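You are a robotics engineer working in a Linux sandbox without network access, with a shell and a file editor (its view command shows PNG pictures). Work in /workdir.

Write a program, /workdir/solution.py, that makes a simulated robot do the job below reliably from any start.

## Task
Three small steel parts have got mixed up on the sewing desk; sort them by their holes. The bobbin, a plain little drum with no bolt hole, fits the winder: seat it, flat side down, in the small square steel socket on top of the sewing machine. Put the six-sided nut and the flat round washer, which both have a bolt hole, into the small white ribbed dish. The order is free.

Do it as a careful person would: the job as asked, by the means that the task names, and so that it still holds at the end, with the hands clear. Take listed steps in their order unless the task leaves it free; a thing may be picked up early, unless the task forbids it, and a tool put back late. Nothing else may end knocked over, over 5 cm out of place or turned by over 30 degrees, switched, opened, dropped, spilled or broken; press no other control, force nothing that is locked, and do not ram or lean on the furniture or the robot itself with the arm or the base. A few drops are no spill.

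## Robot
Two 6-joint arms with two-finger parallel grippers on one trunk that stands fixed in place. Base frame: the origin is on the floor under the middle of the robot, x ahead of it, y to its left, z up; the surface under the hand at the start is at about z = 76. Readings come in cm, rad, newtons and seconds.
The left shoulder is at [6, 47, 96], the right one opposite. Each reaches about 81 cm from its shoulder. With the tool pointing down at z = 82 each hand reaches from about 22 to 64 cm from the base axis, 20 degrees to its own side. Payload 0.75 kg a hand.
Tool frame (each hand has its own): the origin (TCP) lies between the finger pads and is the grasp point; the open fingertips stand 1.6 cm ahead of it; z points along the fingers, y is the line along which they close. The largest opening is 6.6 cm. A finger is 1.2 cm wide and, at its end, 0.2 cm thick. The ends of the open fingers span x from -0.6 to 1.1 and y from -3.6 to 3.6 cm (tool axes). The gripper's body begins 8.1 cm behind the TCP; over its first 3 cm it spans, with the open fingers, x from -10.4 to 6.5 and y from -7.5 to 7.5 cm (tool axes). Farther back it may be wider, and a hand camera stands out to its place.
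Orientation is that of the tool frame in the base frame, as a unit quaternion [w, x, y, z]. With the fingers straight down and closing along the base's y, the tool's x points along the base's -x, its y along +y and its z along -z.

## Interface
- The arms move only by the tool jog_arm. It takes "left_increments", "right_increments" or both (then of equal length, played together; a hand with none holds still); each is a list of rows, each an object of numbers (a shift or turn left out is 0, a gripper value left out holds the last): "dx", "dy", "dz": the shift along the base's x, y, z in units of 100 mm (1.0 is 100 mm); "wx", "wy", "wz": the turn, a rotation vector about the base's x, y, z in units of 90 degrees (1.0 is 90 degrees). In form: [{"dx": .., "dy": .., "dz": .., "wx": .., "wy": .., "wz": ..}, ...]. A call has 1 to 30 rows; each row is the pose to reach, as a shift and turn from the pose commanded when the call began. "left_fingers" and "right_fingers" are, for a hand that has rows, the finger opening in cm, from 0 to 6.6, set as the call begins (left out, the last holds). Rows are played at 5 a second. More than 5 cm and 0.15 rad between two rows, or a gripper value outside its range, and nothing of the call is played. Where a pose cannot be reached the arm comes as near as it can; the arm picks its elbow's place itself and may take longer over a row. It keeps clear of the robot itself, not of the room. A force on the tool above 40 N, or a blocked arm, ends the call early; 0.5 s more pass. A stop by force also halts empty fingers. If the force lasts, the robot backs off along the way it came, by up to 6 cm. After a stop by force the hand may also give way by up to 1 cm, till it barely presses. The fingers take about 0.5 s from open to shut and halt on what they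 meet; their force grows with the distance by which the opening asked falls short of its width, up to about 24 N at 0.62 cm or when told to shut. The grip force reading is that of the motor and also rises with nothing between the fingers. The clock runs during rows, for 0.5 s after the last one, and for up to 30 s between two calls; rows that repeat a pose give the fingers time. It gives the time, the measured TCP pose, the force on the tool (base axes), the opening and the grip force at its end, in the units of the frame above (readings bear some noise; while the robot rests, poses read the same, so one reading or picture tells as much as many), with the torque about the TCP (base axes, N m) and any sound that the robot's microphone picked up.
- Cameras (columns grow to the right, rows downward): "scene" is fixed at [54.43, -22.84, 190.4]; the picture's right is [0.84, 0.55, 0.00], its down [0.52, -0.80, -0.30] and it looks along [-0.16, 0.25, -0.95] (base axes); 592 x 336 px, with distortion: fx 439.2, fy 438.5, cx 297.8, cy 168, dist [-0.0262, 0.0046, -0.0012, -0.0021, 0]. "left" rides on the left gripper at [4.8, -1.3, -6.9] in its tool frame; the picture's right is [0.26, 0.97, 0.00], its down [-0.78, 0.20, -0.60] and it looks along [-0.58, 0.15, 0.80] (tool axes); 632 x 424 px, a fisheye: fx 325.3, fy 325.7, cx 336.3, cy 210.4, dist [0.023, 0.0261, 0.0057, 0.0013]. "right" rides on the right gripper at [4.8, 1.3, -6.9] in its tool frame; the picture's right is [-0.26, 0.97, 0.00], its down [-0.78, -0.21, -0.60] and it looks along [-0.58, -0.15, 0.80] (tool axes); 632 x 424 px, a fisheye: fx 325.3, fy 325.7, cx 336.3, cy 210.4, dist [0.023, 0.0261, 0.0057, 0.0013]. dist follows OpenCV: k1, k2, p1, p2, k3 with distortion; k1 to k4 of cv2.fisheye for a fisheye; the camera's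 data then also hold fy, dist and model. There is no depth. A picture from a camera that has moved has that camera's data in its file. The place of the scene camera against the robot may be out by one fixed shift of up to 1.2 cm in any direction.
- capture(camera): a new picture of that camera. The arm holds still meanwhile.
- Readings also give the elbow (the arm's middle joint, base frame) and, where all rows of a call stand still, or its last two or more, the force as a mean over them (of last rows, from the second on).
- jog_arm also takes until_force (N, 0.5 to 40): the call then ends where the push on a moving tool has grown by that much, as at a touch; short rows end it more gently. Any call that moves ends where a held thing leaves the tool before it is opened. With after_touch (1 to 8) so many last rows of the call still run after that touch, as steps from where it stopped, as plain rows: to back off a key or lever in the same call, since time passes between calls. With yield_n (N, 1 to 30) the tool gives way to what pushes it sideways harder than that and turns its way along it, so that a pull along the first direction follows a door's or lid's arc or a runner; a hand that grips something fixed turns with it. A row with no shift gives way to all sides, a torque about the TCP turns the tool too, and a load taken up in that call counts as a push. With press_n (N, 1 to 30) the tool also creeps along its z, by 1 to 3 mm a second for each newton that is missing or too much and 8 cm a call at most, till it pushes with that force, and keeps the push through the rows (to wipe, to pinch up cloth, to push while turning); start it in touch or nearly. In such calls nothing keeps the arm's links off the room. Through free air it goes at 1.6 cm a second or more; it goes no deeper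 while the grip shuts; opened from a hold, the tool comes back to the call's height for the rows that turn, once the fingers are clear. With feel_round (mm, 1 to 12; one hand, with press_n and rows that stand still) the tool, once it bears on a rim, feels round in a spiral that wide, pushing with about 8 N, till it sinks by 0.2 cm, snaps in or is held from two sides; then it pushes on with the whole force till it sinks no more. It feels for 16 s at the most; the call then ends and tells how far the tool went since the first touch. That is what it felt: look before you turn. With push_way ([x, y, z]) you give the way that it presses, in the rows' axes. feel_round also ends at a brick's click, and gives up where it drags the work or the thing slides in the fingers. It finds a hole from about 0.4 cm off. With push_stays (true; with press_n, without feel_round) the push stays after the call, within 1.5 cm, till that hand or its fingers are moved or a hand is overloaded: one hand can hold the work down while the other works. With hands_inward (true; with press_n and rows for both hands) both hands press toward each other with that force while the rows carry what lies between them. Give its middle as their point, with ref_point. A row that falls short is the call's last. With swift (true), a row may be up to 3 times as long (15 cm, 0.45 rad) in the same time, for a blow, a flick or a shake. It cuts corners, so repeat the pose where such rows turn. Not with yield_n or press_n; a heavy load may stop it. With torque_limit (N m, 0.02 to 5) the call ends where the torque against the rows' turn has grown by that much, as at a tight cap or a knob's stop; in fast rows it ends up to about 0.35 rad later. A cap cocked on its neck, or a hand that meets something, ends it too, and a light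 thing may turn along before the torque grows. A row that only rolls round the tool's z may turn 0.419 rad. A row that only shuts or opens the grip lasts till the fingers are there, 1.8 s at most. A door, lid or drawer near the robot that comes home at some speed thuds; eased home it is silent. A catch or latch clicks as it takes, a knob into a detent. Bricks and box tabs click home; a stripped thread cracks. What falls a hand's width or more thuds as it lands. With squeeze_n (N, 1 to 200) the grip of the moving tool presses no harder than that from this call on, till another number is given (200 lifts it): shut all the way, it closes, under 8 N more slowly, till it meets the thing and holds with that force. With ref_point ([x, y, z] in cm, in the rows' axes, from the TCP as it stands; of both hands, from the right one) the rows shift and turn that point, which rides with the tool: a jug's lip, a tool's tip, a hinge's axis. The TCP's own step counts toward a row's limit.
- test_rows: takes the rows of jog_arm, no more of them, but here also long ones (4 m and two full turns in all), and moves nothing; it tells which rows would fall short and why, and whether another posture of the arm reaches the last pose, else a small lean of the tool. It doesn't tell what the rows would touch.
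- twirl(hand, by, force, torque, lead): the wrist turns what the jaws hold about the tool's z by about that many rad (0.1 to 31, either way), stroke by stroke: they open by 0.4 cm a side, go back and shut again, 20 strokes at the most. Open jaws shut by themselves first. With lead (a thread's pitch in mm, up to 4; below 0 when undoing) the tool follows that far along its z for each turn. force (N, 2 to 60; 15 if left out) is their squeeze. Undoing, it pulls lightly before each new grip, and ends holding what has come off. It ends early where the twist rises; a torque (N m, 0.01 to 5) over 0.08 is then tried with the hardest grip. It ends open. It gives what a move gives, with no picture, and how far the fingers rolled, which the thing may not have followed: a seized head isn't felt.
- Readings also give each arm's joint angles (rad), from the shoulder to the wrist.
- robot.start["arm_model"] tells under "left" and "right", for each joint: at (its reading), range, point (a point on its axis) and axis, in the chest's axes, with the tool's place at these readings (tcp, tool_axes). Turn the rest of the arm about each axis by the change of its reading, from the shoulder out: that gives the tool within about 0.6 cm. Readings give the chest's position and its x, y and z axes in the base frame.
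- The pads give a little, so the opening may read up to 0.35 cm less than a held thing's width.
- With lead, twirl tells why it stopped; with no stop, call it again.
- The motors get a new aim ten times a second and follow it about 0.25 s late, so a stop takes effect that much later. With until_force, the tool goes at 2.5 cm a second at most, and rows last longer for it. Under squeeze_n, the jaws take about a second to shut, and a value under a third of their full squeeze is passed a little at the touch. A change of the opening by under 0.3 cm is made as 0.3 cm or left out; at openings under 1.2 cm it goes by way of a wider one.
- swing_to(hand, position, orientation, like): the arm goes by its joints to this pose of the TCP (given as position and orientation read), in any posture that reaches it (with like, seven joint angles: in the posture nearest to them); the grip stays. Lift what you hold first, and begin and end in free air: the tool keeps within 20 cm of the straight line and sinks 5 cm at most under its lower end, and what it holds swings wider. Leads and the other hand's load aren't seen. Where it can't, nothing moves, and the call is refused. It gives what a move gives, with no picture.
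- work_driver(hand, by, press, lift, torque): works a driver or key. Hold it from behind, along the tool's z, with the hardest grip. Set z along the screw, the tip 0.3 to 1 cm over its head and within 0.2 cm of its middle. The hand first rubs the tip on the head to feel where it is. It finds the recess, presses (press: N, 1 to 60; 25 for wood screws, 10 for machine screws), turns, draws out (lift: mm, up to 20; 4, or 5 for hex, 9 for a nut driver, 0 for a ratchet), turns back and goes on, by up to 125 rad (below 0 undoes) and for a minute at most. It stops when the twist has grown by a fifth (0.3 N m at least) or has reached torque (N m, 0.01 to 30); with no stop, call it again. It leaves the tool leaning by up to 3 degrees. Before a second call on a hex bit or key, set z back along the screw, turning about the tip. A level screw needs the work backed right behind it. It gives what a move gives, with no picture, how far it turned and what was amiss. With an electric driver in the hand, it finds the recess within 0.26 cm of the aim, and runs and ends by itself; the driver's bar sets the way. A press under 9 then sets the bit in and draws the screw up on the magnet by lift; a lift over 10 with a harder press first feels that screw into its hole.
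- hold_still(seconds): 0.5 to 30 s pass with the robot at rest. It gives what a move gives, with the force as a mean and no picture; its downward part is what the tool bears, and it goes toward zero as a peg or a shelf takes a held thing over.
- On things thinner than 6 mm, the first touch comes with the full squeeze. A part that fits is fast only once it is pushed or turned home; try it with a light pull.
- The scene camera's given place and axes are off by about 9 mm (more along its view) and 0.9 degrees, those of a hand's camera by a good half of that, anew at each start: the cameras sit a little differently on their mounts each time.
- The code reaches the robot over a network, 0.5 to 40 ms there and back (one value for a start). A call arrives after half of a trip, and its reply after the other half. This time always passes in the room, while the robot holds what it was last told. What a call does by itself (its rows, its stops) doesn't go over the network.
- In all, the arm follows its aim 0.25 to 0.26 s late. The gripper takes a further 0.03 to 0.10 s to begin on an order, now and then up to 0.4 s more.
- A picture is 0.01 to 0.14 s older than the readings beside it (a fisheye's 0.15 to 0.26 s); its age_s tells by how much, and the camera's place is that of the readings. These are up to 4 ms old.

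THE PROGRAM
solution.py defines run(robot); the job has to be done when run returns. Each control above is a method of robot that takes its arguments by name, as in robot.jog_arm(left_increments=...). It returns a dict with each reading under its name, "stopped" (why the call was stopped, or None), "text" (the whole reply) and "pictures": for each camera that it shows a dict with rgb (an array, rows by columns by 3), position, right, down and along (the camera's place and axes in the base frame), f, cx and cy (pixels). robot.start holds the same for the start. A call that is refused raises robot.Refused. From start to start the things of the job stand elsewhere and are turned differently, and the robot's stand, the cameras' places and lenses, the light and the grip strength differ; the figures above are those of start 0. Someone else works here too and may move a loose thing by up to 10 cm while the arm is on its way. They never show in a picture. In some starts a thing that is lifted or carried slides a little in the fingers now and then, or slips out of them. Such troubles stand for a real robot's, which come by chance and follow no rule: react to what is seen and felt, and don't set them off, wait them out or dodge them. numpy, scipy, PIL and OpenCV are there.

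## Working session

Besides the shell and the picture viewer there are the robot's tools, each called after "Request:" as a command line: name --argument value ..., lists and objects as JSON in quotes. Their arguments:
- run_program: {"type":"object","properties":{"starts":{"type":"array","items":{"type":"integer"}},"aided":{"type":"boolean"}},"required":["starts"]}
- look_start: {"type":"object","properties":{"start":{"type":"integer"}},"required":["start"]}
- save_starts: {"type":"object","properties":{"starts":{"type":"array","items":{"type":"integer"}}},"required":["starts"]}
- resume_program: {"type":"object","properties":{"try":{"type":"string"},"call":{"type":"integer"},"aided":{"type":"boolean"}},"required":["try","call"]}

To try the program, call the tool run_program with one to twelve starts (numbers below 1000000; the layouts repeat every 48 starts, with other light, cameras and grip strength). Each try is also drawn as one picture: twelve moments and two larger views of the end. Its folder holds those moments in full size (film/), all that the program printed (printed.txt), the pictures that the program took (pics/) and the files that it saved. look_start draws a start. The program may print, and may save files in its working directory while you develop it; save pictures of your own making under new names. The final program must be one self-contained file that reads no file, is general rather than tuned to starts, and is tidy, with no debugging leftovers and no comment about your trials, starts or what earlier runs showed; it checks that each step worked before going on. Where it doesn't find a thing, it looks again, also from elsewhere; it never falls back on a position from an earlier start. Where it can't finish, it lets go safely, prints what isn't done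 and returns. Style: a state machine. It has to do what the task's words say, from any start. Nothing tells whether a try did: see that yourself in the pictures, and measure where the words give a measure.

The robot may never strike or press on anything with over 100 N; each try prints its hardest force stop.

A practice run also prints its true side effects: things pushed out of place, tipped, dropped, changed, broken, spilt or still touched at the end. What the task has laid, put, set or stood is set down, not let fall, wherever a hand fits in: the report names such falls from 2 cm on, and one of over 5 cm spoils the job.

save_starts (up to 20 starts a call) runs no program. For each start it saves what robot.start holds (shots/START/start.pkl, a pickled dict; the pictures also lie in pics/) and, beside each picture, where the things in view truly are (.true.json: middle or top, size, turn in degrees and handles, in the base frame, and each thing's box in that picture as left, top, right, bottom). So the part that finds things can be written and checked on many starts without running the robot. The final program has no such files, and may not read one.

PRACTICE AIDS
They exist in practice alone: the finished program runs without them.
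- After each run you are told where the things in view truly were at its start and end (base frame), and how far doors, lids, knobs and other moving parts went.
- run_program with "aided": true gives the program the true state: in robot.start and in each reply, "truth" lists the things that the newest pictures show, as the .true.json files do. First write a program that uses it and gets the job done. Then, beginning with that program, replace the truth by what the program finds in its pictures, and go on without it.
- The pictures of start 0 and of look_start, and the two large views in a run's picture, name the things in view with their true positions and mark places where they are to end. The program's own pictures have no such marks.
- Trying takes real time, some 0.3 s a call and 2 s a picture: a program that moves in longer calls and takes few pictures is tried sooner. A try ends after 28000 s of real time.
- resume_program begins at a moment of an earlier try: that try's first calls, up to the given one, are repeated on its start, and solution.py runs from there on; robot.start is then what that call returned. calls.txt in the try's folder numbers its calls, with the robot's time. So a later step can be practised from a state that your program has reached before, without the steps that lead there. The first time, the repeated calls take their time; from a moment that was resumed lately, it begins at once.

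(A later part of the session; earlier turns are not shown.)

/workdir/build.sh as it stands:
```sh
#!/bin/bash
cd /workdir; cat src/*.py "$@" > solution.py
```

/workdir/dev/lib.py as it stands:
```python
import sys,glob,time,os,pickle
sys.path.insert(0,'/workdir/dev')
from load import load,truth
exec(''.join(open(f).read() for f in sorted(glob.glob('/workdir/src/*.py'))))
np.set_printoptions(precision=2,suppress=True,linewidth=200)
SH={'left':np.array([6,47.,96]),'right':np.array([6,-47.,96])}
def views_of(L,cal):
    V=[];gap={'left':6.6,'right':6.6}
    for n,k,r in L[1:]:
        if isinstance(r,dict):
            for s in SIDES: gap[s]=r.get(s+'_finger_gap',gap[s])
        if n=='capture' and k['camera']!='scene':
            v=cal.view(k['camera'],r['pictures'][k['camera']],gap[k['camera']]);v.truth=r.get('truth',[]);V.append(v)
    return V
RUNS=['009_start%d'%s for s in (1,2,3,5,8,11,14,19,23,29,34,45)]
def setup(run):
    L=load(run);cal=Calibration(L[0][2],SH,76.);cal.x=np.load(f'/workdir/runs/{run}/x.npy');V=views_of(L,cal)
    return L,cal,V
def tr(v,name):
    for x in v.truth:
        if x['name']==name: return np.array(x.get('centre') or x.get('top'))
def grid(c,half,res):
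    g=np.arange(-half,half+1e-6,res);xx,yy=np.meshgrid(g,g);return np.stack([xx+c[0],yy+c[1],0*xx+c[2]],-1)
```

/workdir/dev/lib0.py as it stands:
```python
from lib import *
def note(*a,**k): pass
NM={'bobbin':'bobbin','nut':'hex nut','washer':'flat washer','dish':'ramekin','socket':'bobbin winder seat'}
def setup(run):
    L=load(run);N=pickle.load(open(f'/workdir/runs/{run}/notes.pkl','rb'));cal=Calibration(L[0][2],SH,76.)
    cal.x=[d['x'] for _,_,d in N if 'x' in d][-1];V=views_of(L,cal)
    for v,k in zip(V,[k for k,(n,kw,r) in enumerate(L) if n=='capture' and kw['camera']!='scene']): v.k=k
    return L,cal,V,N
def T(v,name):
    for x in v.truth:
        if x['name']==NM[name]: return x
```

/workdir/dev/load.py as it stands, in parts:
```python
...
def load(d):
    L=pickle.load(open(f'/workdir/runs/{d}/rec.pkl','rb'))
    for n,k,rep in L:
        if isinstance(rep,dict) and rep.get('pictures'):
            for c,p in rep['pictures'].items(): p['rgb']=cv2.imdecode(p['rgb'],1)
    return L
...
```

```bash
cd /workdir; ./build.sh dev/rec.py; python -c "import ast;ast.parse(open('solution.py').read())"; cat > dev/summ.py <<'E'
from lib0 import *
import re
def last(L,name):
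    for n,k,r in L[::-1]:
        if isinstance(r,dict):
            for x in r.get('truth',[]):
                if x['name']==NM[name]: return x
for d in sorted(glob.glob(f'/workdir/runs/{sys.argv[1]}_start*'),key=lambda s:int(s.split('start')[1])):
    L=pickle.load(open(d+'/rec.pkl','rb'));txt=open(d+'/notes.txt').read();o=d.split('start')[1]+': %d calls'%len(L)
    try:
        b,s,w,n,dd=[last(L,k) for k in('bobbin','socket','washer','nut','dish')]
        o+=' b %s t%s w %s n %s'%(np.array(b['centre'])-s['top'],b['tilt'],np.array(w['centre'])-dd['centre'],np.array(n['centre'])-dd['centre'])
    except Exception as e: pass
    o+=' ins %d lower %d'%(txt.count('  insert'),txt.count('  lower'))
    for m in re.findall(r'(\[\d+\] (?:SETBACK|shift) .{0,45}|\w+Error.*)',txt): o+='\n      '+m
    print(o)
E
```

```text
(no output)
```

Request:
run_program --starts '[1,3,39,0,5,7,15,23]' --aided true

```text
start 1: the program ran to its end; ended at 180 s after 107 calls; force stops 0; side effects: washer  is still touched; picture: runs/015_start1/film.png
truly, at the start (base frame, cm): bobbin middle [26.4, 10.4, 76.6], turned -14.0 degrees; bobbin winder seat top [52.2, 8.0, 102.0], turned -90.0 degrees; hex nut middle [31.5, -4.8, 76.4], turned -129.0 degrees; ramekin middle [49.0, -16.7, 78.3], turned 84.0 degrees; flat washer middle [27.8, -17.1, 76.1], turned 47.0 degrees; sewing machine run button middle [48.8, 33.0, 93.0], slid to -0.0 (shut 0.0, open 0.3); thread spool middle [38.0, 50.0, 78.2], turned -90.0 degrees; flat battery middle [38.0, -34.0, 76.7], turned -90.0 degrees; flat battery middle [38.0, -30.0, 76.7], turned -82.0 degrees; battery charger middle [52.0, -45.0, 77.7], turned -90.0 degrees
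truly, at the end (base frame, cm): bobbin middle [26.4, 10.4, 76.6], turned -14.0 degrees; bobbin winder seat top [52.2, 8.0, 102.0], turned -90.0 degrees; hex nut middle [31.5, -4.8, 76.4], turned -129.0 degrees; ramekin middle [49.0, -16.7, 78.3], turned 84.0 degrees; flat washer middle [49.2, -16.3, 83.8], turned -91.0 degrees; rubber stamp middle [62.0, -18.0, 79.4], turned -90.0 degrees; flat battery middle [38.0, -30.0, 76.7], turned -82.0 degrees; sewing machine handwheel middle [54.0, 0.8, 96.0], turned to 0.0 degrees (shut 0.0, open 360.0); flat battery middle [38.0, -34.0, 76.7], turned -90.0 degrees; sewing machine power switch middle [45.2, 6.0, 79.2], slid to -0.0 (shut 0.0, open 1.2); ink pad middle [70.0, -28.0, 76.6], turned -90.0 degrees; sewing machine stitch dial middle [47.0, 7.5, 92.0], turned to 0.0 degrees (shut 0.0, open 180.0); sewing machine winder lever middle [55.9, 4.5, 102.7], slid to 0.0 (shut 0.0, open 1.2); battery charger middle [52.0, -45.0, 77.7], turned -90.0 degrees; sewing machine run button middle [48.8, 33.0, 93.0], slid to -0.0 (shut 0.0, open 0.3); sewing machine cord middle [77.7, -1.0, 77.9]
truly, parts that move: sewing machine run button slides from 0 (shut) to 3 (open) mm: -0 at the start, -0 to -0 on the way, -0 at the end; sewing machine stitch dial turns from 0 (shut) to 180 (open) degrees: 0 at the start, 0 to 0 on the way, 0 at the end; sewing machine winder lever slides from 0 (shut) to 12 (open) mm: 0 at the start, 0 to 0 on the way, 0 at the end; sewing machine handwheel turns from 0 (shut) to 360 (open) degrees: 0 at the start, 0 to 0 on the way, 0 at the end; sewing machine power switch slides from 0 (shut) to 12 (open) mm: -0 at the start, -0 to -0 on the way, -0 at the end
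setback the dish is not where it was
setback the dish is not where it was
setback the dish is not where it was
setback the dish is not where it was
setback the dish is not where it was
setback the dish is not where it was
setback the dish is not where it was
setback the dish is not where it was
not done ['washer', 'nut', 'bobbin']

start 3: the program ran to its end; ended at 230 s after 135 calls; force stops 0; side effects: stray nut is still touched; picture: runs/015_start3/film.png
truly, at the start (base frame, cm): bobbin middle [25.4, 2.2, 76.6], turned 143.0 degrees; bobbin winder seat top [47.2, 13.0, 102.0], turned -90.0 degrees; hex nut middle [32.4, -13.8, 76.4], turned 33.0 degrees; ramekin middle [44.7, -5.9, 78.3], turned -103.0 degrees; flat washer middle [33.7, -9.6, 76.1], turned 42.0 degrees; sewing machine run button middle [43.8, 38.0, 93.0], slid to -0.0 (shut 0.0, open 0.3); thread spool middle [33.0, 55.0, 78.2], turned -90.0 degrees; sewing machine middle [49.0, 25.0, 91.5], turned -90.0 degrees; battery charger middle [47.0, -40.0, 77.7], turned -90.0 degrees; flat battery middle [33.0, -29.0, 76.7], turned -90.0 degrees; sewing machine stitch dial middle [42.0, 12.5, 92.0], turned to 0.0 degrees (shut 0.0, open 180.0); blunt pencil middle [35.5, -66.5, 76.4], turned -86.0 degrees; sewing machine winder lever middle [50.9, 9.5, 102.7], slid to 0.0 (shut 0.0, open 1.2); flat battery middle [33.0, -25.0, 76.7], turned -82.0 degrees
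truly, at the end (base frame, cm): bobbin middle [25.4, 2.2, 76.6], turned 143.0 degrees; bobbin winder seat top [47.2, 13.0, 102.0], turned -90.0 degrees; hex nut middle [44.9, -5.8, 84.1], turned -109.0 degrees; ramekin middle [44.7, -5.9, 78.3], turned -103.0 degrees; flat washer middle [44.9, -4.7, 76.9], turned -109.0 degrees; rubber stamp middle [57.0, -13.0, 79.4], turned -90.0 degrees; sewing machine handwheel middle [49.0, 5.8, 96.0], turned to 0.0 degrees (shut 0.0, open 360.0); sewing machine power switch middle [40.2, 11.0, 79.2], slid to -0.0 (shut 0.0, open 1.2); sewing machine stitch dial middle [42.0, 12.5, 92.0], turned to 0.0 degrees (shut 0.0, open 180.0); flat battery middle [33.0, -25.0, 76.7], turned -82.0 degrees; sewing machine winder lever middle [50.9, 9.5, 102.7], slid to 0.0 (shut 0.0, open 1.2); flat battery middle [33.0, -29.0, 76.7], turned -90.0 degrees; ink pad middle [65.0, -23.0, 76.6], turned -90.0 degrees; sewing machine run button middle [43.8, 38.0, 93.0], slid to -0.0 (shut 0.0, open 0.3); sewing machine middle [49.0, 25.0, 91.5], turned -90.0 degrees; sewing machine cord middle [72.7, 4.0, 77.9]
truly, parts that move: sewing machine run button slides from 0 (shut) to 3 (open) mm: -0 at the start, -0 to -0 on the way, -0 at the end; sewing machine stitch dial turns from 0 (shut) to 180 (open) degrees: 0 at the start, 0 to 0 on the way, 0 at the end; sewing machine winder lever slides from 0 (shut) to 12 (open) mm: 0 at the start, 0 to 0 on the way, 0 at the end; sewing machine handwheel turns from 0 (shut) to 360 (open) degrees: 0 at the start, 0 to 0 on the way, 0 at the end; sewing machine power switch slides from 0 (shut) to 12 (open) mm: -0 at the start, -0 to -0 on the way, -0 at the end
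setback the dish is not where it was
setback the dish is not where it was
setback the dish is not where it was
setback the dish is not where it was
setback the dish is not where it was
setback the dish is not where it was
setback the dish is not where it was
setback the dish is not where it was
not done ['nut', 'bobbin']

start 39: the program ran to its end; ended at 334 s after 184 calls; force stops 0; side effects: stray nut is still touched; picture: runs/015_start39/film.png
truly, at the start (base frame, cm): bobbin middle [32.4, 12.8, 76.6], turned -33.0 degrees; bobbin winder seat top [57.2, 8.0, 102.0], turned -90.0 degrees; hex nut middle [32.2, -2.3, 76.4], turned 89.0 degrees; ramekin middle [57.9, -19.9, 78.3], turned -150.0 degrees; flat washer middle [38.9, -24.1, 76.1], turned -57.0 degrees; sewing machine run button middle [53.8, 33.0, 93.0], slid to -0.0 (shut 0.0, open 0.3); thread spool middle [43.0, 50.0, 78.2], turned -90.0 degrees; flat battery middle [43.0, -34.0, 76.7], turned -90.0 degrees; flat battery middle [43.0, -30.0, 76.7], turned -82.0 degrees
truly, at the end (base frame, cm): bobbin middle [32.4, 12.8, 76.6], turned -33.0 degrees; bobbin winder seat top [57.2, 8.0, 102.0], turned -90.0 degrees; hex nut middle [58.5, -19.4, 83.9], turned -2.0 degrees; ramekin middle [57.9, -19.9, 78.3], turned -150.0 degrees; flat washer middle [59.1, -20.3, 76.9], turned 14.0 degrees; rubber stamp middle [67.0, -18.0, 79.4], turned -90.0 degrees; flat battery middle [43.0, -30.0, 76.7], turned -82.0 degrees; ink pad middle [75.0, -28.0, 76.6], turned -90.0 degrees; flat battery middle [43.0, -34.0, 76.7], turned -90.0 degrees; sewing machine handwheel middle [59.0, 0.8, 96.0], turned to 0.0 degrees (shut 0.0, open 360.0); battery charger middle [57.0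, -45.0, 77.7], turned -90.0 degrees; sewing machine power switch middle [50.2, 6.0, 79.2], slid to -0.0 (shut 0.0, open 1.2); sewing machine stitch dial middle [52.0, 7.5, 92.0], turned to 0.0 degrees (shut 0.0, open 180.0); sewing machine winder lever middle [60.9, 4.5, 102.7], slid to 0.0 (shut 0.0, open 1.2); battery charger cord middle [80.0, -40.0, 77.8]; sewing machine cord middle [82.7, -1.0, 77.9]
truly, parts that move: sewing machine run button slides from 0 (shut) to 3 (open) mm: -0 at the start, -0 to -0 on the way, -0 at the end; sewing machine stitch dial turns from 0 (shut) to 180 (open) degrees: 0 at the start, 0 to 0 on the way, 0 at the end; sewing machine winder lever slides from 0 (shut) to 12 (open) mm: 0 at the start, 0 to 0 on the way, 0 at the end; sewing machine handwheel turns from 0 (shut) to 360 (open) degrees: 0 at the start, 0 to 0 on the way, 0 at the end; sewing machine power switch slides from 0 (shut) to 12 (open) mm: -0 at the start, -0 to -0 on the way, -0 at the end
setback the dish is not where it was
setback the dish is not where it was
setback the right arm was stopped (stopped in row 15 (right hand): the held thing left the tool; t
setback the washer is not in the grip
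setback the dish is not where it was
setback the dish is not where it was
setback the dish is not where it was
setback the dish is not where it was
setback the dish is not where it was
setback the dish is not where it was
setback the dish is not where it was
setback the dish is not where it was
not done ['washer', 'nut', 'bobbin']

start 0: the program ran to its end; ended at 213 s after 116 calls; force stops 0; side effects: washer  is still touched; picture: runs/015_start0/film.png
truly, at the start (base frame, cm): bobbin middle [35.4, 12.0, 76.6], turned -113.0 degrees; bobbin winder seat top [52.2, 8.0, 102.0], turned -90.0 degrees; hex nut middle [35.1, 3.8, 76.4], turned -91.0 degrees; ramekin middle [48.8, -13.0, 78.3], turned 109.0 degrees; flat washer middle [44.1, -2.0, 76.1], turned 94.0 degrees; sewing machine run button middle [48.8, 33.0, 93.0], slid to -0.0 (shut 0.0, open 0.3); thread spool middle [38.0, 50.0, 78.2], turned -90.0 degrees; flat battery middle [38.0, -34.0, 76.7], turned -90.0 degrees; flat battery middle [38.0, -30.0, 76.7], turned -82.0 degrees; battery charger middle [52.0, -45.0, 77.7], turned -90.0 degrees
truly, at the end (base frame, cm): bobbin middle [35.4, 12.0, 76.6], turned -113.0 degrees; bobbin winder seat top [52.2, 8.0, 102.0], turned -90.0 degrees; hex nut middle [35.1, 3.8, 76.4], turned -91.0 degrees; ramekin middle [48.8, -13.0, 78.3], turned 109.0 degrees; flat washer middle [48.6, -13.7, 89.4], turned 117.0 degrees; sewing machine handwheel middle [54.0, 0.8, 96.0], turned to 0.0 degrees (shut 0.0, open 360.0); rubber stamp middle [62.0, -18.0, 79.4], turned -90.0 degrees; sewing machine stitch dial middle [47.0, 7.5, 92.0], turned to 0.0 degrees (shut 0.0, open 180.0); sewing machine winder lever middle [55.9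, 4.5, 102.7], slid to 0.0 (shut 0.0, open 1.2); flat battery middle [38.0, -30.0, 76.7], turned -82.0 degrees; sewing machine power switch middle [45.2, 6.0, 79.2], slid to -0.0 (shut 0.0, open 1.2); flat battery middle [38.0, -34.0, 76.7], turned -90.0 degrees; ink pad middle [70.0, -28.0, 76.6], turned -90.0 degrees; sewing machine middle [54.0, 20.0, 91.5], turned -90.0 degrees; sewing machine run button middle [48.8, 33.0, 93.0], slid to -0.0 (shut 0.0, open 0.3); battery charger middle [52.0, -45.0, 77.7], turned -90.0 degrees
truly, parts that move: sewing machine run button slides from 0 (shut) to 3 (open) mm: -0 at the start, -0 to -0 on the way, -0 at the end; sewing machine stitch dial turns from 0 (shut) to 180 (open) degrees: 0 at the start, 0 to 0 on the way, 0 at the end; sewing machine winder lever slides from 0 (shut) to 12 (open) mm: 0 at the start, 0 to 0 on the way, 0 at the end; sewing machine handwheel turns from 0 (shut) to 360 (open) degrees: 0 at the start, 0 to 0 on the way, 0 at the end; sewing machine power switch slides from 0 (shut) to 12 (open) mm: -0 at the start, -0 to -0 on the way, -0 at the end
setback the dish is not where it was
setback the right arm was stopped (stopped in row 9 (right hand): the held thing left the tool; th
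setback the washer is not in the grip
setback the right arm was stopped (stopped in row 6 (right hand): the held thing left the tool; th
setback the washer is not in the grip
setback the dish is not where it was
not done ['washer', 'nut', 'bobbin']

start 5: the program ran to its end; ended at 471 s after 241 calls; force stops 0; side effects: stray nut was dropped, not set down; washer  was dropped, not set down; picture: runs/015_start5/film.png
truly, at the start (base frame, cm): bobbin middle [22.1, 3.2, 76.6], turned -56.0 degrees; bobbin winder seat top [47.2, 8.0, 102.0], turned -90.0 degrees; hex nut middle [26.0, -2.8, 76.4], turned -18.0 degrees; ramekin middle [47.3, -11.6, 78.3], turned 29.0 degrees; flat washer middle [25.5, -13.1, 76.1], turned 163.0 degrees; sewing machine run button middle [43.8, 33.0, 93.0], slid to -0.0 (shut 0.0, open 0.3); sewing machine winder lever middle [50.9, 4.5, 102.7], slid to 0.0 (shut 0.0, open 1.2); sewing machine handwheel middle [49.0, 0.8, 96.0], turned to 0.0 degrees (shut 0.0, open 360.0); thread spool middle [33.0, 50.0, 78.2], turned -90.0 degrees; sewing machine stitch dial middle [42.0, 7.5, 92.0], turned to 0.0 degrees (shut 0.0, open 180.0); sewing machine middle [49.0, 20.0, 91.5], turned -90.0 degrees
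truly, at the end (base frame, cm): bobbin middle [47.2, 7.9, 102.6], turned -3.0 degrees; bobbin winder seat top [47.2, 8.0, 102.0], turned -90.0 degrees; hex nut middle [52.2, -21.8, 76.4], turned -151.0 degrees; ramekin middle [47.3, -11.6, 78.3], turned 28.0 degrees; flat washer middle [29.6, -47.3, 76.1], turned -47.0 degrees; sewing machine run button middle [43.9, 33.0, 93.0], slid to -0.0 (shut 0.0, open 0.3); thread spool middle [33.0, 50.0, 78.2], turned -90.0 degrees; flat battery middle [33.0, -34.0, 76.7], turned -90.0 degrees; battery charger middle [47.0, -45.0, 77.7], turned -90.0 degrees; flat battery middle [33.0, -30.0, 76.7], turned -82.0 degrees; sewing machine middle [49.0, 20.0, 91.5], turned -90.0 degrees
truly, parts that move: sewing machine run button slides from 0 (shut) to 3 (open) mm: -0 at the start, -0 to -0 on the way, -0 at the end; sewing machine winder lever slides from 0 (shut) to 12 (open) mm: 0 at the start, 0 to 0 on the way, 0 at the end; sewing machine handwheel turns from 0 (shut) to 360 (open) degrees: 0 at the start, 0 to 0 on the way, 0 at the end; sewing machine stitch dial turns from 0 (shut) to 180 (open) degrees: 0 at the start, 0 to 0 on the way, 0 at the end; sewing machine power switch slides from 0 (shut) to 12 (open) mm: -0 at the start, -0 to -0 on the way, -0 at the end
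setback the dish is not where it was
setback the right arm was stopped (stopped in row 6 (right hand): the held thing left the tool; th
setback the washer is not in the grip
setback the dish is not where it was
setback the right arm was stopped (stopped in row 6 (right hand): the held thing left the tool; th
setback the washer is not in the grip
setback the dish is not where it was
setback the dish is not where it was
setback the dish is not where it was
setback the dish is not where it was
setback the dish is not where it was
setback the dish is not where it was
setback the right arm was stopped (stopped in row 7 (right hand): the held thing left the tool; th
setback the nut is not in the grip
not done ['washer', 'nut']

start 7: the program ran to its end; ended at 246 s after 144 calls; force stops 0; side effects: stray nut is still touched; picture: runs/015_start7/film.png
truly, at the start (base frame, cm): bobbin middle [42.5, -5.1, 76.6], turned 155.0 degrees; bobbin winder seat top [52.2, 8.0, 102.0], turned -90.0 degrees; hex nut middle [26.9, -5.7, 76.4], turned -4.0 degrees; ramekin middle [50.5, -9.1, 78.3], turned -77.0 degrees; flat washer middle [36.2, -24.4, 76.1], turned 133.0 degrees; sewing machine run button middle [48.8, 33.0, 93.0], slid to -0.0 (shut 0.0, open 0.3); thread spool middle [38.0, 50.0, 78.2], turned -90.0 degrees; sewing machine winder lever middle [55.9, 4.5, 102.7], slid to 0.0 (shut 0.0, open 1.2); sewing machine handwheel middle [54.0, 0.8, 96.0], turned to 0.0 degrees (shut 0.0, open 360.0); sewing machine stitch dial middle [47.0, 7.5, 92.0], turned to 0.0 degrees (shut 0.0, open 180.0)
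truly, at the end (base frame, cm): bobbin middle [42.5, -5.1, 76.6], turned 155.0 degrees; bobbin winder seat top [52.2, 8.0, 102.0], turned -90.0 degrees; hex nut middle [50.6, -9.0, 83.1], turned -100.0 degrees; ramekin middle [50.5, -9.1, 78.3], turned -77.0 degrees; flat washer middle [50.8, -7.7, 76.9], turned 11.0 degrees; sewing machine handwheel middle [54.0, 0.8, 96.0], turned to 0.0 degrees (shut 0.0, open 360.0); rubber stamp middle [62.0, -18.0, 79.4], turned -90.0 degrees; sewing machine power switch middle [45.2, 6.0, 79.2], slid to -0.0 (shut 0.0, open 1.2); sewing machine stitch dial middle [47.0, 7.5, 92.0], turned to 0.0 degrees (shut 0.0, open 180.0); sewing machine winder lever middle [55.9, 4.5, 102.7], slid to 0.0 (shut 0.0, open 1.2); flat battery middle [38.0, -30.0, 76.7], turned -82.0 degrees; sewing machine middle [54.0, 20.0, 91.5], turned -90.0 degrees; ink pad middle [70.0, -28.0, 76.6], turned -90.0 degrees; flat battery middle [38.0, -34.0, 76.7], turned -90.0 degrees; sewing machine cord middle [77.7, -1.0, 77.9]; sewing machine run button middle [48.8, 33.0, 93.0], slid to -0.0 (shut 0.0, open 0.3)
truly, parts that move: sewing machine run button slides from 0 (shut) to 3 (open) mm: -0 at the start, -0 to -0 on the way, -0 at the end; sewing machine winder lever slides from 0 (shut) to 12 (open) mm: 0 at the start, 0 to 0 on the way, 0 at the end; sewing machine handwheel turns from 0 (shut) to 360 (open) degrees: 0 at the start, 0 to 0 on the way, 0 at the end; sewing machine stitch dial turns from 0 (shut) to 180 (open) degrees: 0 at the start, 0 to 0 on the way, 0 at the end; sewing machine power switch slides from 0 (shut) to 12 (open) mm: -0 at the start, -0 to -0 on the way, -0 at the end
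setback the dish is not where it was
setback the dish is not where it was
setback the dish is not where it was
setback the dish is not where it was
setback the dish is not where it was
setback the dish is not where it was
setback the dish is not where it was
setback the dish is not where it was
setback the dish is not where it was
not done ['nut', 'bobbin']

start 15: the program ran to its end; ended at 319 s after 171 calls; force stops 0; side effects: stray nut is still touched; washer  was dropped, not set down; picture: runs/015_start15/film.png
truly, at the start (base frame, cm): bobbin middle [40.5, 11.3, 76.6], turned 73.0 degrees; bobbin winder seat top [57.2, 8.0, 102.0], turned -90.0 degrees; hex nut middle [45.4, 8.2, 76.4], turned 71.0 degrees; ramekin middle [45.4, -12.8, 78.3], turned 113.0 degrees; flat washer middle [52.3, -22.2, 76.1], turned -94.0 degrees; thread spool middle [43.0, 50.0, 78.2], turned -90.0 degrees; flat battery middle [43.0, -34.0, 76.7], turned -90.0 degrees; flat battery middle [43.0, -30.0, 76.7], turned -82.0 degrees
truly, at the end (base frame, cm): bobbin middle [40.5, 11.3, 76.6], turned 73.0 degrees; bobbin winder seat top [57.2, 8.0, 102.0], turned -90.0 degrees; hex nut middle [45.2, -12.3, 83.9], turned -39.0 degrees; ramekin middle [45.4, -12.8, 78.3], turned 113.0 degrees; flat battery middle [43.0, -30.0, 76.7], turned -82.0 degrees; sewing machine handwheel middle [59.0, 0.8, 96.0], turned to 0.0 degrees (shut 0.0, open 360.0); flat battery middle [43.0, -34.0, 76.7], turned -90.0 degrees; sewing machine stitch dial middle [52.0, 7.5, 92.0], turned to 0.0 degrees (shut 0.0, open 180.0); rubber stamp middle [67.0, -18.0, 79.4], turned -90.0 degrees; sewing machine winder lever middle [60.9, 4.5, 102.7], slid to 0.0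 (shut 0.0, open 1.2); sewing machine middle [59.0, 20.0, 91.5], turned -90.0 degrees; ink pad middle [75.0, -28.0, 76.6], turned -90.0 degrees; battery charger middle [57.0, -45.0, 77.7], turned -90.0 degrees; sewing machine run button middle [53.8, 33.0, 93.0], slid to -0.0 (shut 0.0, open 0.3); sewing machine cord middle [82.7, -1.0, 77.9]; thread spool middle [43.0, 50.0, 78.2], turned -90.0 degrees
truly, parts that move: sewing machine run button slides from 0 (shut) to 3 (open) mm: -0 at the start, -0 to -0 on the way, -0 at the end; sewing machine stitch dial turns from 0 (shut) to 180 (open) degrees: 0 at the start, 0 to 0 on the way, 0 at the end; sewing machine winder lever slides from 0 (shut) to 12 (open) mm: 0 at the start, 0 to 0 on the way, 0 at the end; sewing machine handwheel turns from 0 (shut) to 360 (open) degrees: 0 at the start, 0 to 0 on the way, 0 at the end; sewing machine power switch slides from 0 (shut) to 12 (open) mm: -0 at the start, -0 to -0 on the way, -0 at the end
setback the dish is not where it was
setback the dish is not where it was
setback the dish is not where it was
setback the dish is not where it was
setback the dish is not where it was
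setback the dish is not where it was
setback the dish is not where it was
setback the dish is not where it was
setback the dish is not where it was
not done ['washer', 'nut', 'bobbin']

start 23: the program ran to its end; ended at 153 s after 93 calls; force stops 0; side effects: washer  is still touched; picture: runs/015_start23/film.png
truly, at the start (base frame, cm): bobbin middle [32.8, 17.1, 76.6], turned 138.0 degrees; bobbin winder seat top [47.2, 13.0, 102.0], turned -90.0 degrees; hex nut middle [31.0, 5.1, 76.4], turned -115.0 degrees; ramekin middle [48.1, -0.9, 78.3], turned -66.0 degrees; flat washer middle [36.0, -13.9, 76.1], turned -2.0 degrees; sewing machine run button middle [43.8, 38.0, 93.0], slid to -0.0 (shut 0.0, open 0.3); thread spool middle [33.0, 55.0, 78.2], turned -90.0 degrees; sewing machine middle [49.0, 25.0, 91.5], turned -90.0 degrees; battery charger middle [47.0, -40.0, 77.7], turned -90.0 degrees; flat battery middle [33.0, -29.0, 76.7], turned -90.0 degrees; sewing machine stitch dial middle [42.0, 12.5, 92.0], turned to 0.0 degrees (shut 0.0, open 180.0); blunt pencil middle [35.5, -66.5, 76.4], turned -86.0 degrees; sewing machine winder lever middle [50.9, 9.5, 102.7], slid to 0.0 (shut 0.0, open 1.2); flat battery middle [33.0, -25.0, 76.7], turned -82.0 degrees
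truly, at the end (base frame, cm): bobbin middle [32.8, 17.1, 76.6], turned 138.0 degrees; bobbin winder seat top [47.2, 13.0, 102.0], turned -90.0 degrees; hex nut middle [31.0, 5.1, 76.4], turned -115.0 degrees; ramekin middle [48.1, -0.9, 78.3], turned -66.0 degrees; flat washer middle [47.3, -4.2, 89.5], turned -144.0 degrees; sewing machine handwheel middle [49.0, 5.8, 96.0], turned to 0.0 degrees (shut 0.0, open 360.0); rubber stamp middle [57.0, -13.0, 79.4], turned -90.0 degrees; sewing machine stitch dial middle [42.0, 12.5, 92.0], turned to 0.0 degrees (shut 0.0, open 180.0); sewing machine winder lever middle [50.9, 9.5, 102.7], slid to 0.0 (shut 0.0, open 1.2); sewing machine power switch middle [40.2, 11.0, 79.2], slid to -0.0 (shut 0.0, open 1.2); sewing machine middle [49.0, 25.0, 91.5], turned -90.0 degrees; flat battery middle [33.0, -25.0, 76.7], turned -82.0 degrees; sewing machine run button middle [43.8, 38.0, 93.0], slid to -0.0 (shut 0.0, open 0.3); ink pad middle [65.0, -23.0, 76.6], turned -90.0 degrees; sewing machine cord middle [72.7, 4.0, 77.9]; flat battery middle [33.0, -29.0, 76.7], turned -90.0 degrees
truly, parts that move: sewing machine run button slides from 0 (shut) to 3 (open) mm: -0 at the start, -0 to -0 on the way, -0 at the end; sewing machine stitch dial turns from 0 (shut) to 180 (open) degrees: 0 at the start, 0 to 0 on the way, 0 at the end; sewing machine winder lever slides from 0 (shut) to 12 (open) mm: 0 at the start, 0 to 0 on the way, 0 at the end; sewing machine handwheel turns from 0 (shut) to 360 (open) degrees: 0 at the start, 0 to 0 on the way, 0 at the end; sewing machine power switch slides from 0 (shut) to 12 (open) mm: -0 at the start, -0 to -0 on the way, -0 at the end
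setback the dish is not where it was
setback the dish is not where it was
setback the dish is not where it was
setback the dish is not where it was
setback the dish is not where it was
setback the dish is not where it was
setback the dish is not where it was
setback the dish is not where it was
not done ['washer', 'nut', 'bobbin']
```

```bash
cd /workdir && ls && wc -l src/*.py dev/*.py && cat src/a_geom.py src/b_calib.py
```

```text
build.sh
dev
pics
runs
shots
solution.py
src
start0
summ.py
   139 src/a_geom.py
   153 src/b_calib.py
   219 src/c_see.py
   130 src/d_arm.py
   120 src/e_plan.py
   387 src/f_job.py
    49 dev/ba.py
    73 dev/ba2.py
    36 dev/base.py
    34 dev/cam.py
    17 dev/crop.py
    10 dev/err.py
    29 dev/exp1.py
    16 dev/exp2.py
    25 dev/exp3.py
    19 dev/exp4.py
    36 dev/fit.py
    16 dev/geo.py
    13 dev/geo2.py
    26 dev/grip.py
    13 dev/jt.py
    23 dev/kin.py
    24 dev/layouts.py
    23 dev/lib.py
    11 dev/lib0.py
    11 dev/load.py
    14 dev/mont.py
    18 dev/ov.py
    33 dev/rec.py
    13 dev/series.py
    16 dev/summ.py
    46 dev/survey0.py
    23 dev/t11.py
    12 dev/t12.py
    12 dev/t13.py
    28 dev/t14.py
    13 dev/t15.py
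    11 dev/t16.py
    13 dev/t17.py
    12 dev/t18.py
    11 dev/tcal.py
    29 dev/tcal2.py
    22 dev/tcal3.py
    20 dev/tmach.py
    16 dev/tpatch.py
    13 dev/tpatch2.py
    28 dev/tplan.py
    17 dev/tsee.py
    17 dev/tsock.py
    18 dev/ttip.py
     7 dev/vw.py
  2114 total
import cv2
import numpy as np
from scipy import ndimage
from scipy.sparse.csgraph import dijkstra
from scipy.spatial.transform import Rotation

UP = np.array([0.0, 0.0, 1.0])
SIDES = ("left", "right")


# ---------------------------------------------------------------- geometry

def turn(axis, angle):
    """Rotation matrices about a coordinate axis (0, 1 or 2), for any shape of angles."""
    angle = np.asarray(angle, float)
    i, j = (axis + 1) % 3, (axis + 2) % 3
    m = np.zeros(angle.shape + (3, 3))
    m[..., axis, axis] = 1
    m[..., i, i] = m[..., j, j] = np.cos(angle)
    m[..., j, i] = np.sin(angle)
    m[..., i, j] = -np.sin(angle)
    return m


def apply(rot, vec):
    return np.einsum("...ij,...j->...i", rot, vec)


def unit(vec):
    return vec / np.maximum(np.linalg.norm(vec, axis=-1, keepdims=True), 1e-9)


def tool_axes(heading, lean):
    """Fingers down and closing level, the camera looking toward `heading`, the tips leaning that way by `lean`."""
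    return turn(2, heading) @ turn(1, -np.asarray(lean, float)) @ np.diag([-1.0, 1.0, -1.0])


def ring(radius, z=0.0, count=48):
    a = np.arange(count) * 2 * np.pi / count
    return np.c_[radius * np.cos(a), radius * np.sin(a), np.full(count, z)]


def box_points(low, high, spacing=2.5):
    """Points over the faces of a box."""
    ticks = [np.linspace(a, b, int(np.ceil((b - a) / spacing)) + 1) for a, b in zip(low, high)]
    points = np.stack(np.meshgrid(*ticks), -1).reshape(-1, 3)
    return points[(np.isclose(points, low) | np.isclose(points, high)).any(1)]


def box_distance(points, low, high):
    d = np.maximum(np.asarray(low) - points, points - np.asarray(high))
    return np.linalg.norm(np.maximum(d, 0), axis=-1) + np.minimum(d.max(-1), 0)


# ---------------------------------------------------------------- the robot's build (cm, rad)

SHOULDER = {"left": np.array([6.0, 47.0, 96.0]), "right": np.array([6.0, -47.0, 96.0])}
UPPER_ARM = np.array([5.955, 0.0, 30.0])
FOREARM = 30.0
WRIST_TO_TCP = 19.974
JOINT_LOW = np.array([-2.9, -1.65, 0.48, -2.8, 0.3, -2.8])
JOINT_HIGH = np.array([2.9, 1.1, 2.9, 2.8, 2.05, 2.8])
JOINT_WEIGHT = np.array([1.0, 1.0, 0.8, 0.4, 0.5, 0.3])
LINK_RADIUS = 4.5
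JOINT_SENSE = {"left": np.array([-1, 1, 1, -1, 1, -1]), "right": np.ones(6)}
WIDE_OPEN = 6.6
TIP_X, TIP_Z = (-0.25, 0.8), 1.55
# Sections of a finger from its tip back: z, x from, x to, inner and outer face beyond half the opening.
FINGER = np.array([(TIP_Z, *TIP_X, 0.0, 0.25), (0.0, -0.7, 1.15, 0.1, 0.9), (-2.0, -1.5, 1.7, 0.25, 1.9),
                   (-4.0, -2.3, 2.4, 0.4, 2.6), (-5.7, -2.8, 3.1, 0.5, 2.8)])
PAD = np.vstack([np.linspace((FINGER[1, 1], 0, 0), (TIP_X[0], 0, TIP_Z), 30),
                 np.linspace((TIP_X[0], 0, TIP_Z), (TIP_X[1], 0, TIP_Z), 20),
                 np.linspace((TIP_X[1], 0, TIP_Z), (FINGER[1, 2], 0, 0), 30)])
HAND_BODY = np.vstack([box_points((-2.5, -7.5, -10.3), (2.5, 7.5, -7.2)),
                       box_points((-4.0, -2.2, -13.5), (3.2, 2.2, -8.0)),
                       box_points((-11.2, -2.9, -13.5), (-6.0, 2.9, -8.3)),
                       box_points((4.0, -2.5, -9.5), (6.5, 2.5, -6.6)),
                       box_points((-3.6, -3.6, -22.0), (3.6, 3.6, -13.5), 4.0)])
ROBOT_BOXES = (((-18.0, -59.0, 78.5), (17.5, 59.0, 83.4)), ((-16.0, -4.0, 83.0), (-4.0, 4.0, 200.0)))


def finger_section(z):
    return (np.interp(z, FINGER[::-1, 0], FINGER[::-1, k]) for k in range(1, 5))


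def finger_points(gap, sign):
    """Corner points of one finger in the tool frame, about a centimetre apart along it."""
    z = np.linspace(FINGER[-1, 0], FINGER[0, 0], 9)
    x0, x1, inner, outer = finger_section(z)
    return np.vstack([np.c_[x, sign * (gap / 2 + y), z] for x in (x0, x1) for y in (inner, outer)])


def finger_distance(points, gap):
    """About how far points in the tool frame lie from the fingers."""
    x, y, z = np.moveaxis(points, -1, 0)
    x0, x1, inner, outer = finger_section(z)
    return np.max([x0 - x, x - x1, inner + gap / 2 - np.abs(y), np.abs(y) - gap / 2 - outer, z - TIP_Z], 0)


def arm_frames(shoulder, q):
    """Elbow, wrist and the frames after each of the six joints."""
    q = np.asarray(q, float)
    frames = [turn(2, q[..., 0])]
    for axis, angle in ((1, q[..., 1]), (1, q[..., 2] - np.pi / 2), (0, q[..., 3]), (1, q[..., 4]), (0, q[..., 5])):
        frames.append(frames[-1] @ turn(axis, angle))
    elbow = shoulder + apply(frames[1], UPPER_ARM)
    return elbow, elbow + FOREARM * frames[2][..., 0], frames


def forward(shoulder, q):
    _, wrist, frames = arm_frames(shoulder, q)
    return wrist + WRIST_TO_TCP * frames[5][..., 0], frames[5] @ turn(1, np.pi / 2)


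def inverse(shoulder, position, axes):
    """Joint angles for a tool pose, elbow up and wrist bent down; NaN out of reach."""
    wrist = position - WRIST_TO_TCP * axes[..., 2] - shoulder
    upper, span = np.linalg.norm(UPPER_ARM), np.linalg.norm(wrist, axis=-1)
    with np.errstate(invalid="ignore"):
        lift = np.arccos((upper ** 2 + span ** 2 - FOREARM ** 2) / (2 * upper * span))
        bend = np.arccos((span ** 2 - upper ** 2 - FOREARM ** 2) / (2 * upper * FOREARM))
    kink = np.arctan2(UPPER_ARM[0], UPPER_ARM[2])
    q0 = np.arctan2(wrist[..., 1], wrist[..., 0])
    q1 = np.arccos(wrist[..., 2] / span) - lift - kink
    q2 = bend + kink
    m = np.swapaxes(turn(2, q0) @ turn(1, q1 + q2 - np.pi / 2), -1, -2) @ axes @ turn(1, -np.pi / 2)
    return np.stack([q0, q1, q2, np.arctan2(m[..., 1, 0], -m[..., 2, 0]), np.arccos(np.clip(m[..., 0, 0], -1, 1)),
                     np.arctan2(m[..., 0, 1], m[..., 0, 2])], -1)


def read_joints(reply, side):
    return np.delete(reply[side + "_joint angles"], 2) * JOINT_SENSE[side]


def picture_pose(picture):
    axes = np.c_[picture["right"], picture["down"], picture["along"]]
    return np.array(picture["position"], float), Rotation.from_matrix(axes).as_matrix()




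# ---------------------------------------------------------------- cameras and their calibration

class View:
    """A fisheye picture of a hand camera; the calibration sets its true position and axes."""

    def __init__(self, side, picture, q, gap):
        self.side, self.q, self.gap = side, q, gap
        self.rgb = np.ascontiguousarray(picture["rgb"])
        self.focal = np.array([picture["f"], picture["fy"]])
        self.centre = np.array([picture["cx"], picture["cy"]])
        self.dist = np.r_[np.asarray(picture["dist"])[::-1], 1.0]
        self.warmth, self.brightness = warmth(self.rgb), brightness(self.rgb)
        self.position = self.axes = self.free = None

    def pixels(self, local):
        radius = np.hypot(local[..., 0], local[..., 1]) + 1e-12
        angle = np.arctan2(radius, local[..., 2])
        return local[..., :2] * (angle * np.polyval(self.dist, angle ** 2) / radius)[..., None] * self.focal + self.centre

    def local_rays(self, pixels):
        m = (np.asarray(pixels, float) - self.centre) / self.focal
        radius = np.linalg.norm(m, axis=-1, keepdims=True) + 1e-12
        angle = radius
        for _ in range(12):
            angle = radius / np.polyval(self.dist, angle ** 2)
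        return np.concatenate([m / radius * np.sin(angle), np.cos(angle)], -1)

    def project(self, points):
        return self.pixels((points - self.position) @ self.axes)

    def rays(self, pixels):
        return self.local_rays(pixels) @ self.axes.T

    def sample(self, image, points):
        """The image at the given points in the room (zero outside the picture)."""
        pixels = self.project(points).astype(np.float32)
        flat = pixels if pixels.ndim == 3 else pixels.reshape(-1, 1, 2)
        return cv2.remap(image, flat, None, cv2.INTER_LINEAR).reshape(pixels.shape[:-1] + image.shape[2:])


class Calibration:
    """Finds each arm's joint offsets, the seat of its camera and the desk's height from matches between pictures."""

    SPREAD = np.r_[np.tile(np.r_[np.radians([1.5, 1.5, 1.5, 3, 3, 3]), [0.5] * 3, np.radians([0.4] * 3)], 2), 1.0]

    def __init__(self, start, shoulders, desk):
        self.shoulders, self.given_desk = shoulders, desk
        self.x = np.zeros(len(self.SPREAD))
        self.views, self.features, self.matches = [], [], []
        self.sift = cv2.SIFT_create(2000, contrastThreshold=0.006)
        self.given_mount = {}
        for side in SIDES:
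            tcp, tool = forward(shoulders[side], read_joints(start, side))
            eye, axes = picture_pose(start["pictures"][side])
            self.given_mount[side] = tool.T @ (eye - tcp), tool.T @ axes

    @property
    def desk(self):
        return self.given_desk + self.x[-1]

    def offsets(self, side, x=None):
        return (self.x if x is None else x)[12 * SIDES.index(side):][:12]

    def mount(self, side, x=None):
        """The camera's position and axes in its tool frame."""
        (eye, axes), offsets = self.given_mount[side], self.offsets(side, x)
        return eye + offsets[6:9], Rotation.from_rotvec(offsets[9:]).as_matrix() @ axes

    def tool(self, side, q, x=None):
        """Where the tool truly is when the joints read q."""
        return forward(self.shoulders[side], q + self.offsets(side, x)[:6])

    def joints(self, side, position, axes):
        """What the joints have to read for the tool to be truly there."""
        return inverse(self.shoulders[side], position, axes) - self.offsets(side)[:6]

    def camera(self, side, q, x=None):
        (tcp, tool), (eye, axes) = self.tool(side, q, x), self.mount(side, x)
        return tcp + tool @ eye, tool @ axes

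    def view(self, side, picture, gap):
        (eye, axes), (mount_eye, mount_axes) = picture_pose(picture), self.given_mount[side]
        tool = axes @ mount_axes.T
        view = View(side, picture, inverse(self.shoulders[side], eye - tool @ mount_eye, tool), gap)
        self.place(view)
        return view

    def place(self, view):
        """Sets a view's true pose, and the part of its picture that the fingers leave free."""
        view.position, view.axes = self.camera(view.side, view.q)
        eye, axes = self.mount(view.side)
        view.free = np.ones(view.rgb.shape[:2], np.float32)
        for sign in (-1, 1):
            outline = view.pixels((finger_points(view.gap, sign) - eye) @ axes)
            cv2.fillConvexPoly(view.free, cv2.convexHull(np.int32(outline)), 0)
        view.free = cv2.erode(view.free, np.ones((7, 7)), borderValue=0)

    def add(self, view):
        grey = cv2.cvtColor(view.rgb, cv2.COLOR_RGB2GRAY)
        points, codes = self.sift.detectAndCompute(grey, np.uint8(view.free))
        if len(points) < 10:
            return
        pixels = np.array([p.pt for p in points]) - 0.25
        codes = np.sqrt(codes / np.maximum(codes.sum(1, keepdims=True), 1e-6))
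        for k, (other, (other_pixels, other_codes)) in enumerate(zip(self.views, self.features)):
            likeness = codes @ other_codes.T
            best = likeness.argmax(1)
            second, first = np.sqrt(np.maximum(2 - 2 * np.partition(likeness, -2, 1)[:, -2:], 0)).T
            good = (first < 0.75 * second) & (likeness.argmax(0)[best] == np.arange(len(best)))
            good &= np.linalg.norm(pixels - other_pixels[best], axis=1) > 4
            count = good.sum()
            self.matches.append(np.c_[np.full(count, len(self.views)), np.full(count, k), view.local_rays(pixels[good]),
                                      other.local_rays(other_pixels[best[good]])])
        self.views.append(view)
        self.features.append((pixels, codes))

    def misfits(self, x, matches):
        """Per match, in pixels: how far its two rays pass each other, and how far off the desk they meet."""
        eyes, axes = np.zeros((len(self.views), 3)), np.zeros((len(self.views), 3, 3))
        for side in SIDES:
            own = [k for k, view in enumerate(self.views) if view.side == side]
            if own:
                eyes[own], axes[own] = self.camera(side, np.array([self.views[k].q for k in own]), x)
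        i, j = matches[:, :2].astype(int).T
        a, b = apply(axes[i], matches[:, 2:5]), apply(axes[j], matches[:, 5:8])
        base = eyes[j] - eyes[i]
        across_a, across_b = np.cross(base, a), np.cross(base, b)
        passing = (across_a * b).sum(1) / np.sqrt((across_a ** 2 + across_b ** 2).sum(1) + 1e-6)
        along = unit(base * [1, 1, 0])
        spots, blur = [], 0
        for eye, ray in ((eyes[i], a), (eyes[j], b)):
            fall = np.maximum(-ray[:, 2], 0.05)
            reach = (eye[:, 2] - self.given_desk - x[-1]) / fall
            spots.append(((eye + ray * reach[:, None]) * along).sum(1))
            blur = blur + reach ** 2 * (1 + ((ray * along).sum(1) / fall) ** 2)
        return np.r_[passing, (spots[0] - spots[1]) / np.sqrt(blur)] * self.views[0].focal[0]

    def solve(self, widths):
        """Robust Gauss-Newton steps, one for each width (pixels) of the loss. Returns how many matches agree."""
        matches = np.vstack(self.matches)
        for width in widths:
            misfit = self.misfits(self.x, matches)
            slopes = np.stack([self.misfits(self.x + step, matches) - misfit
                               for step in np.diag(self.SPREAD) * 1e-4], 1) * 1e4
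            passing, off_desk = (misfit.reshape(2, -1) / width) ** 2
            weights = np.r_[1 + passing, 1 + passing + off_desk] ** -2 / (3 * width) ** 2
            normal = slopes.T @ (slopes * weights[:, None]) + np.eye(len(self.x))
            self.x = self.x - self.SPREAD * np.linalg.solve(normal, slopes.T @ (weights * misfit) + self.x / self.SPREAD)
        for view in self.views:
            self.place(view)
        return int((passing < 1).sum())
```

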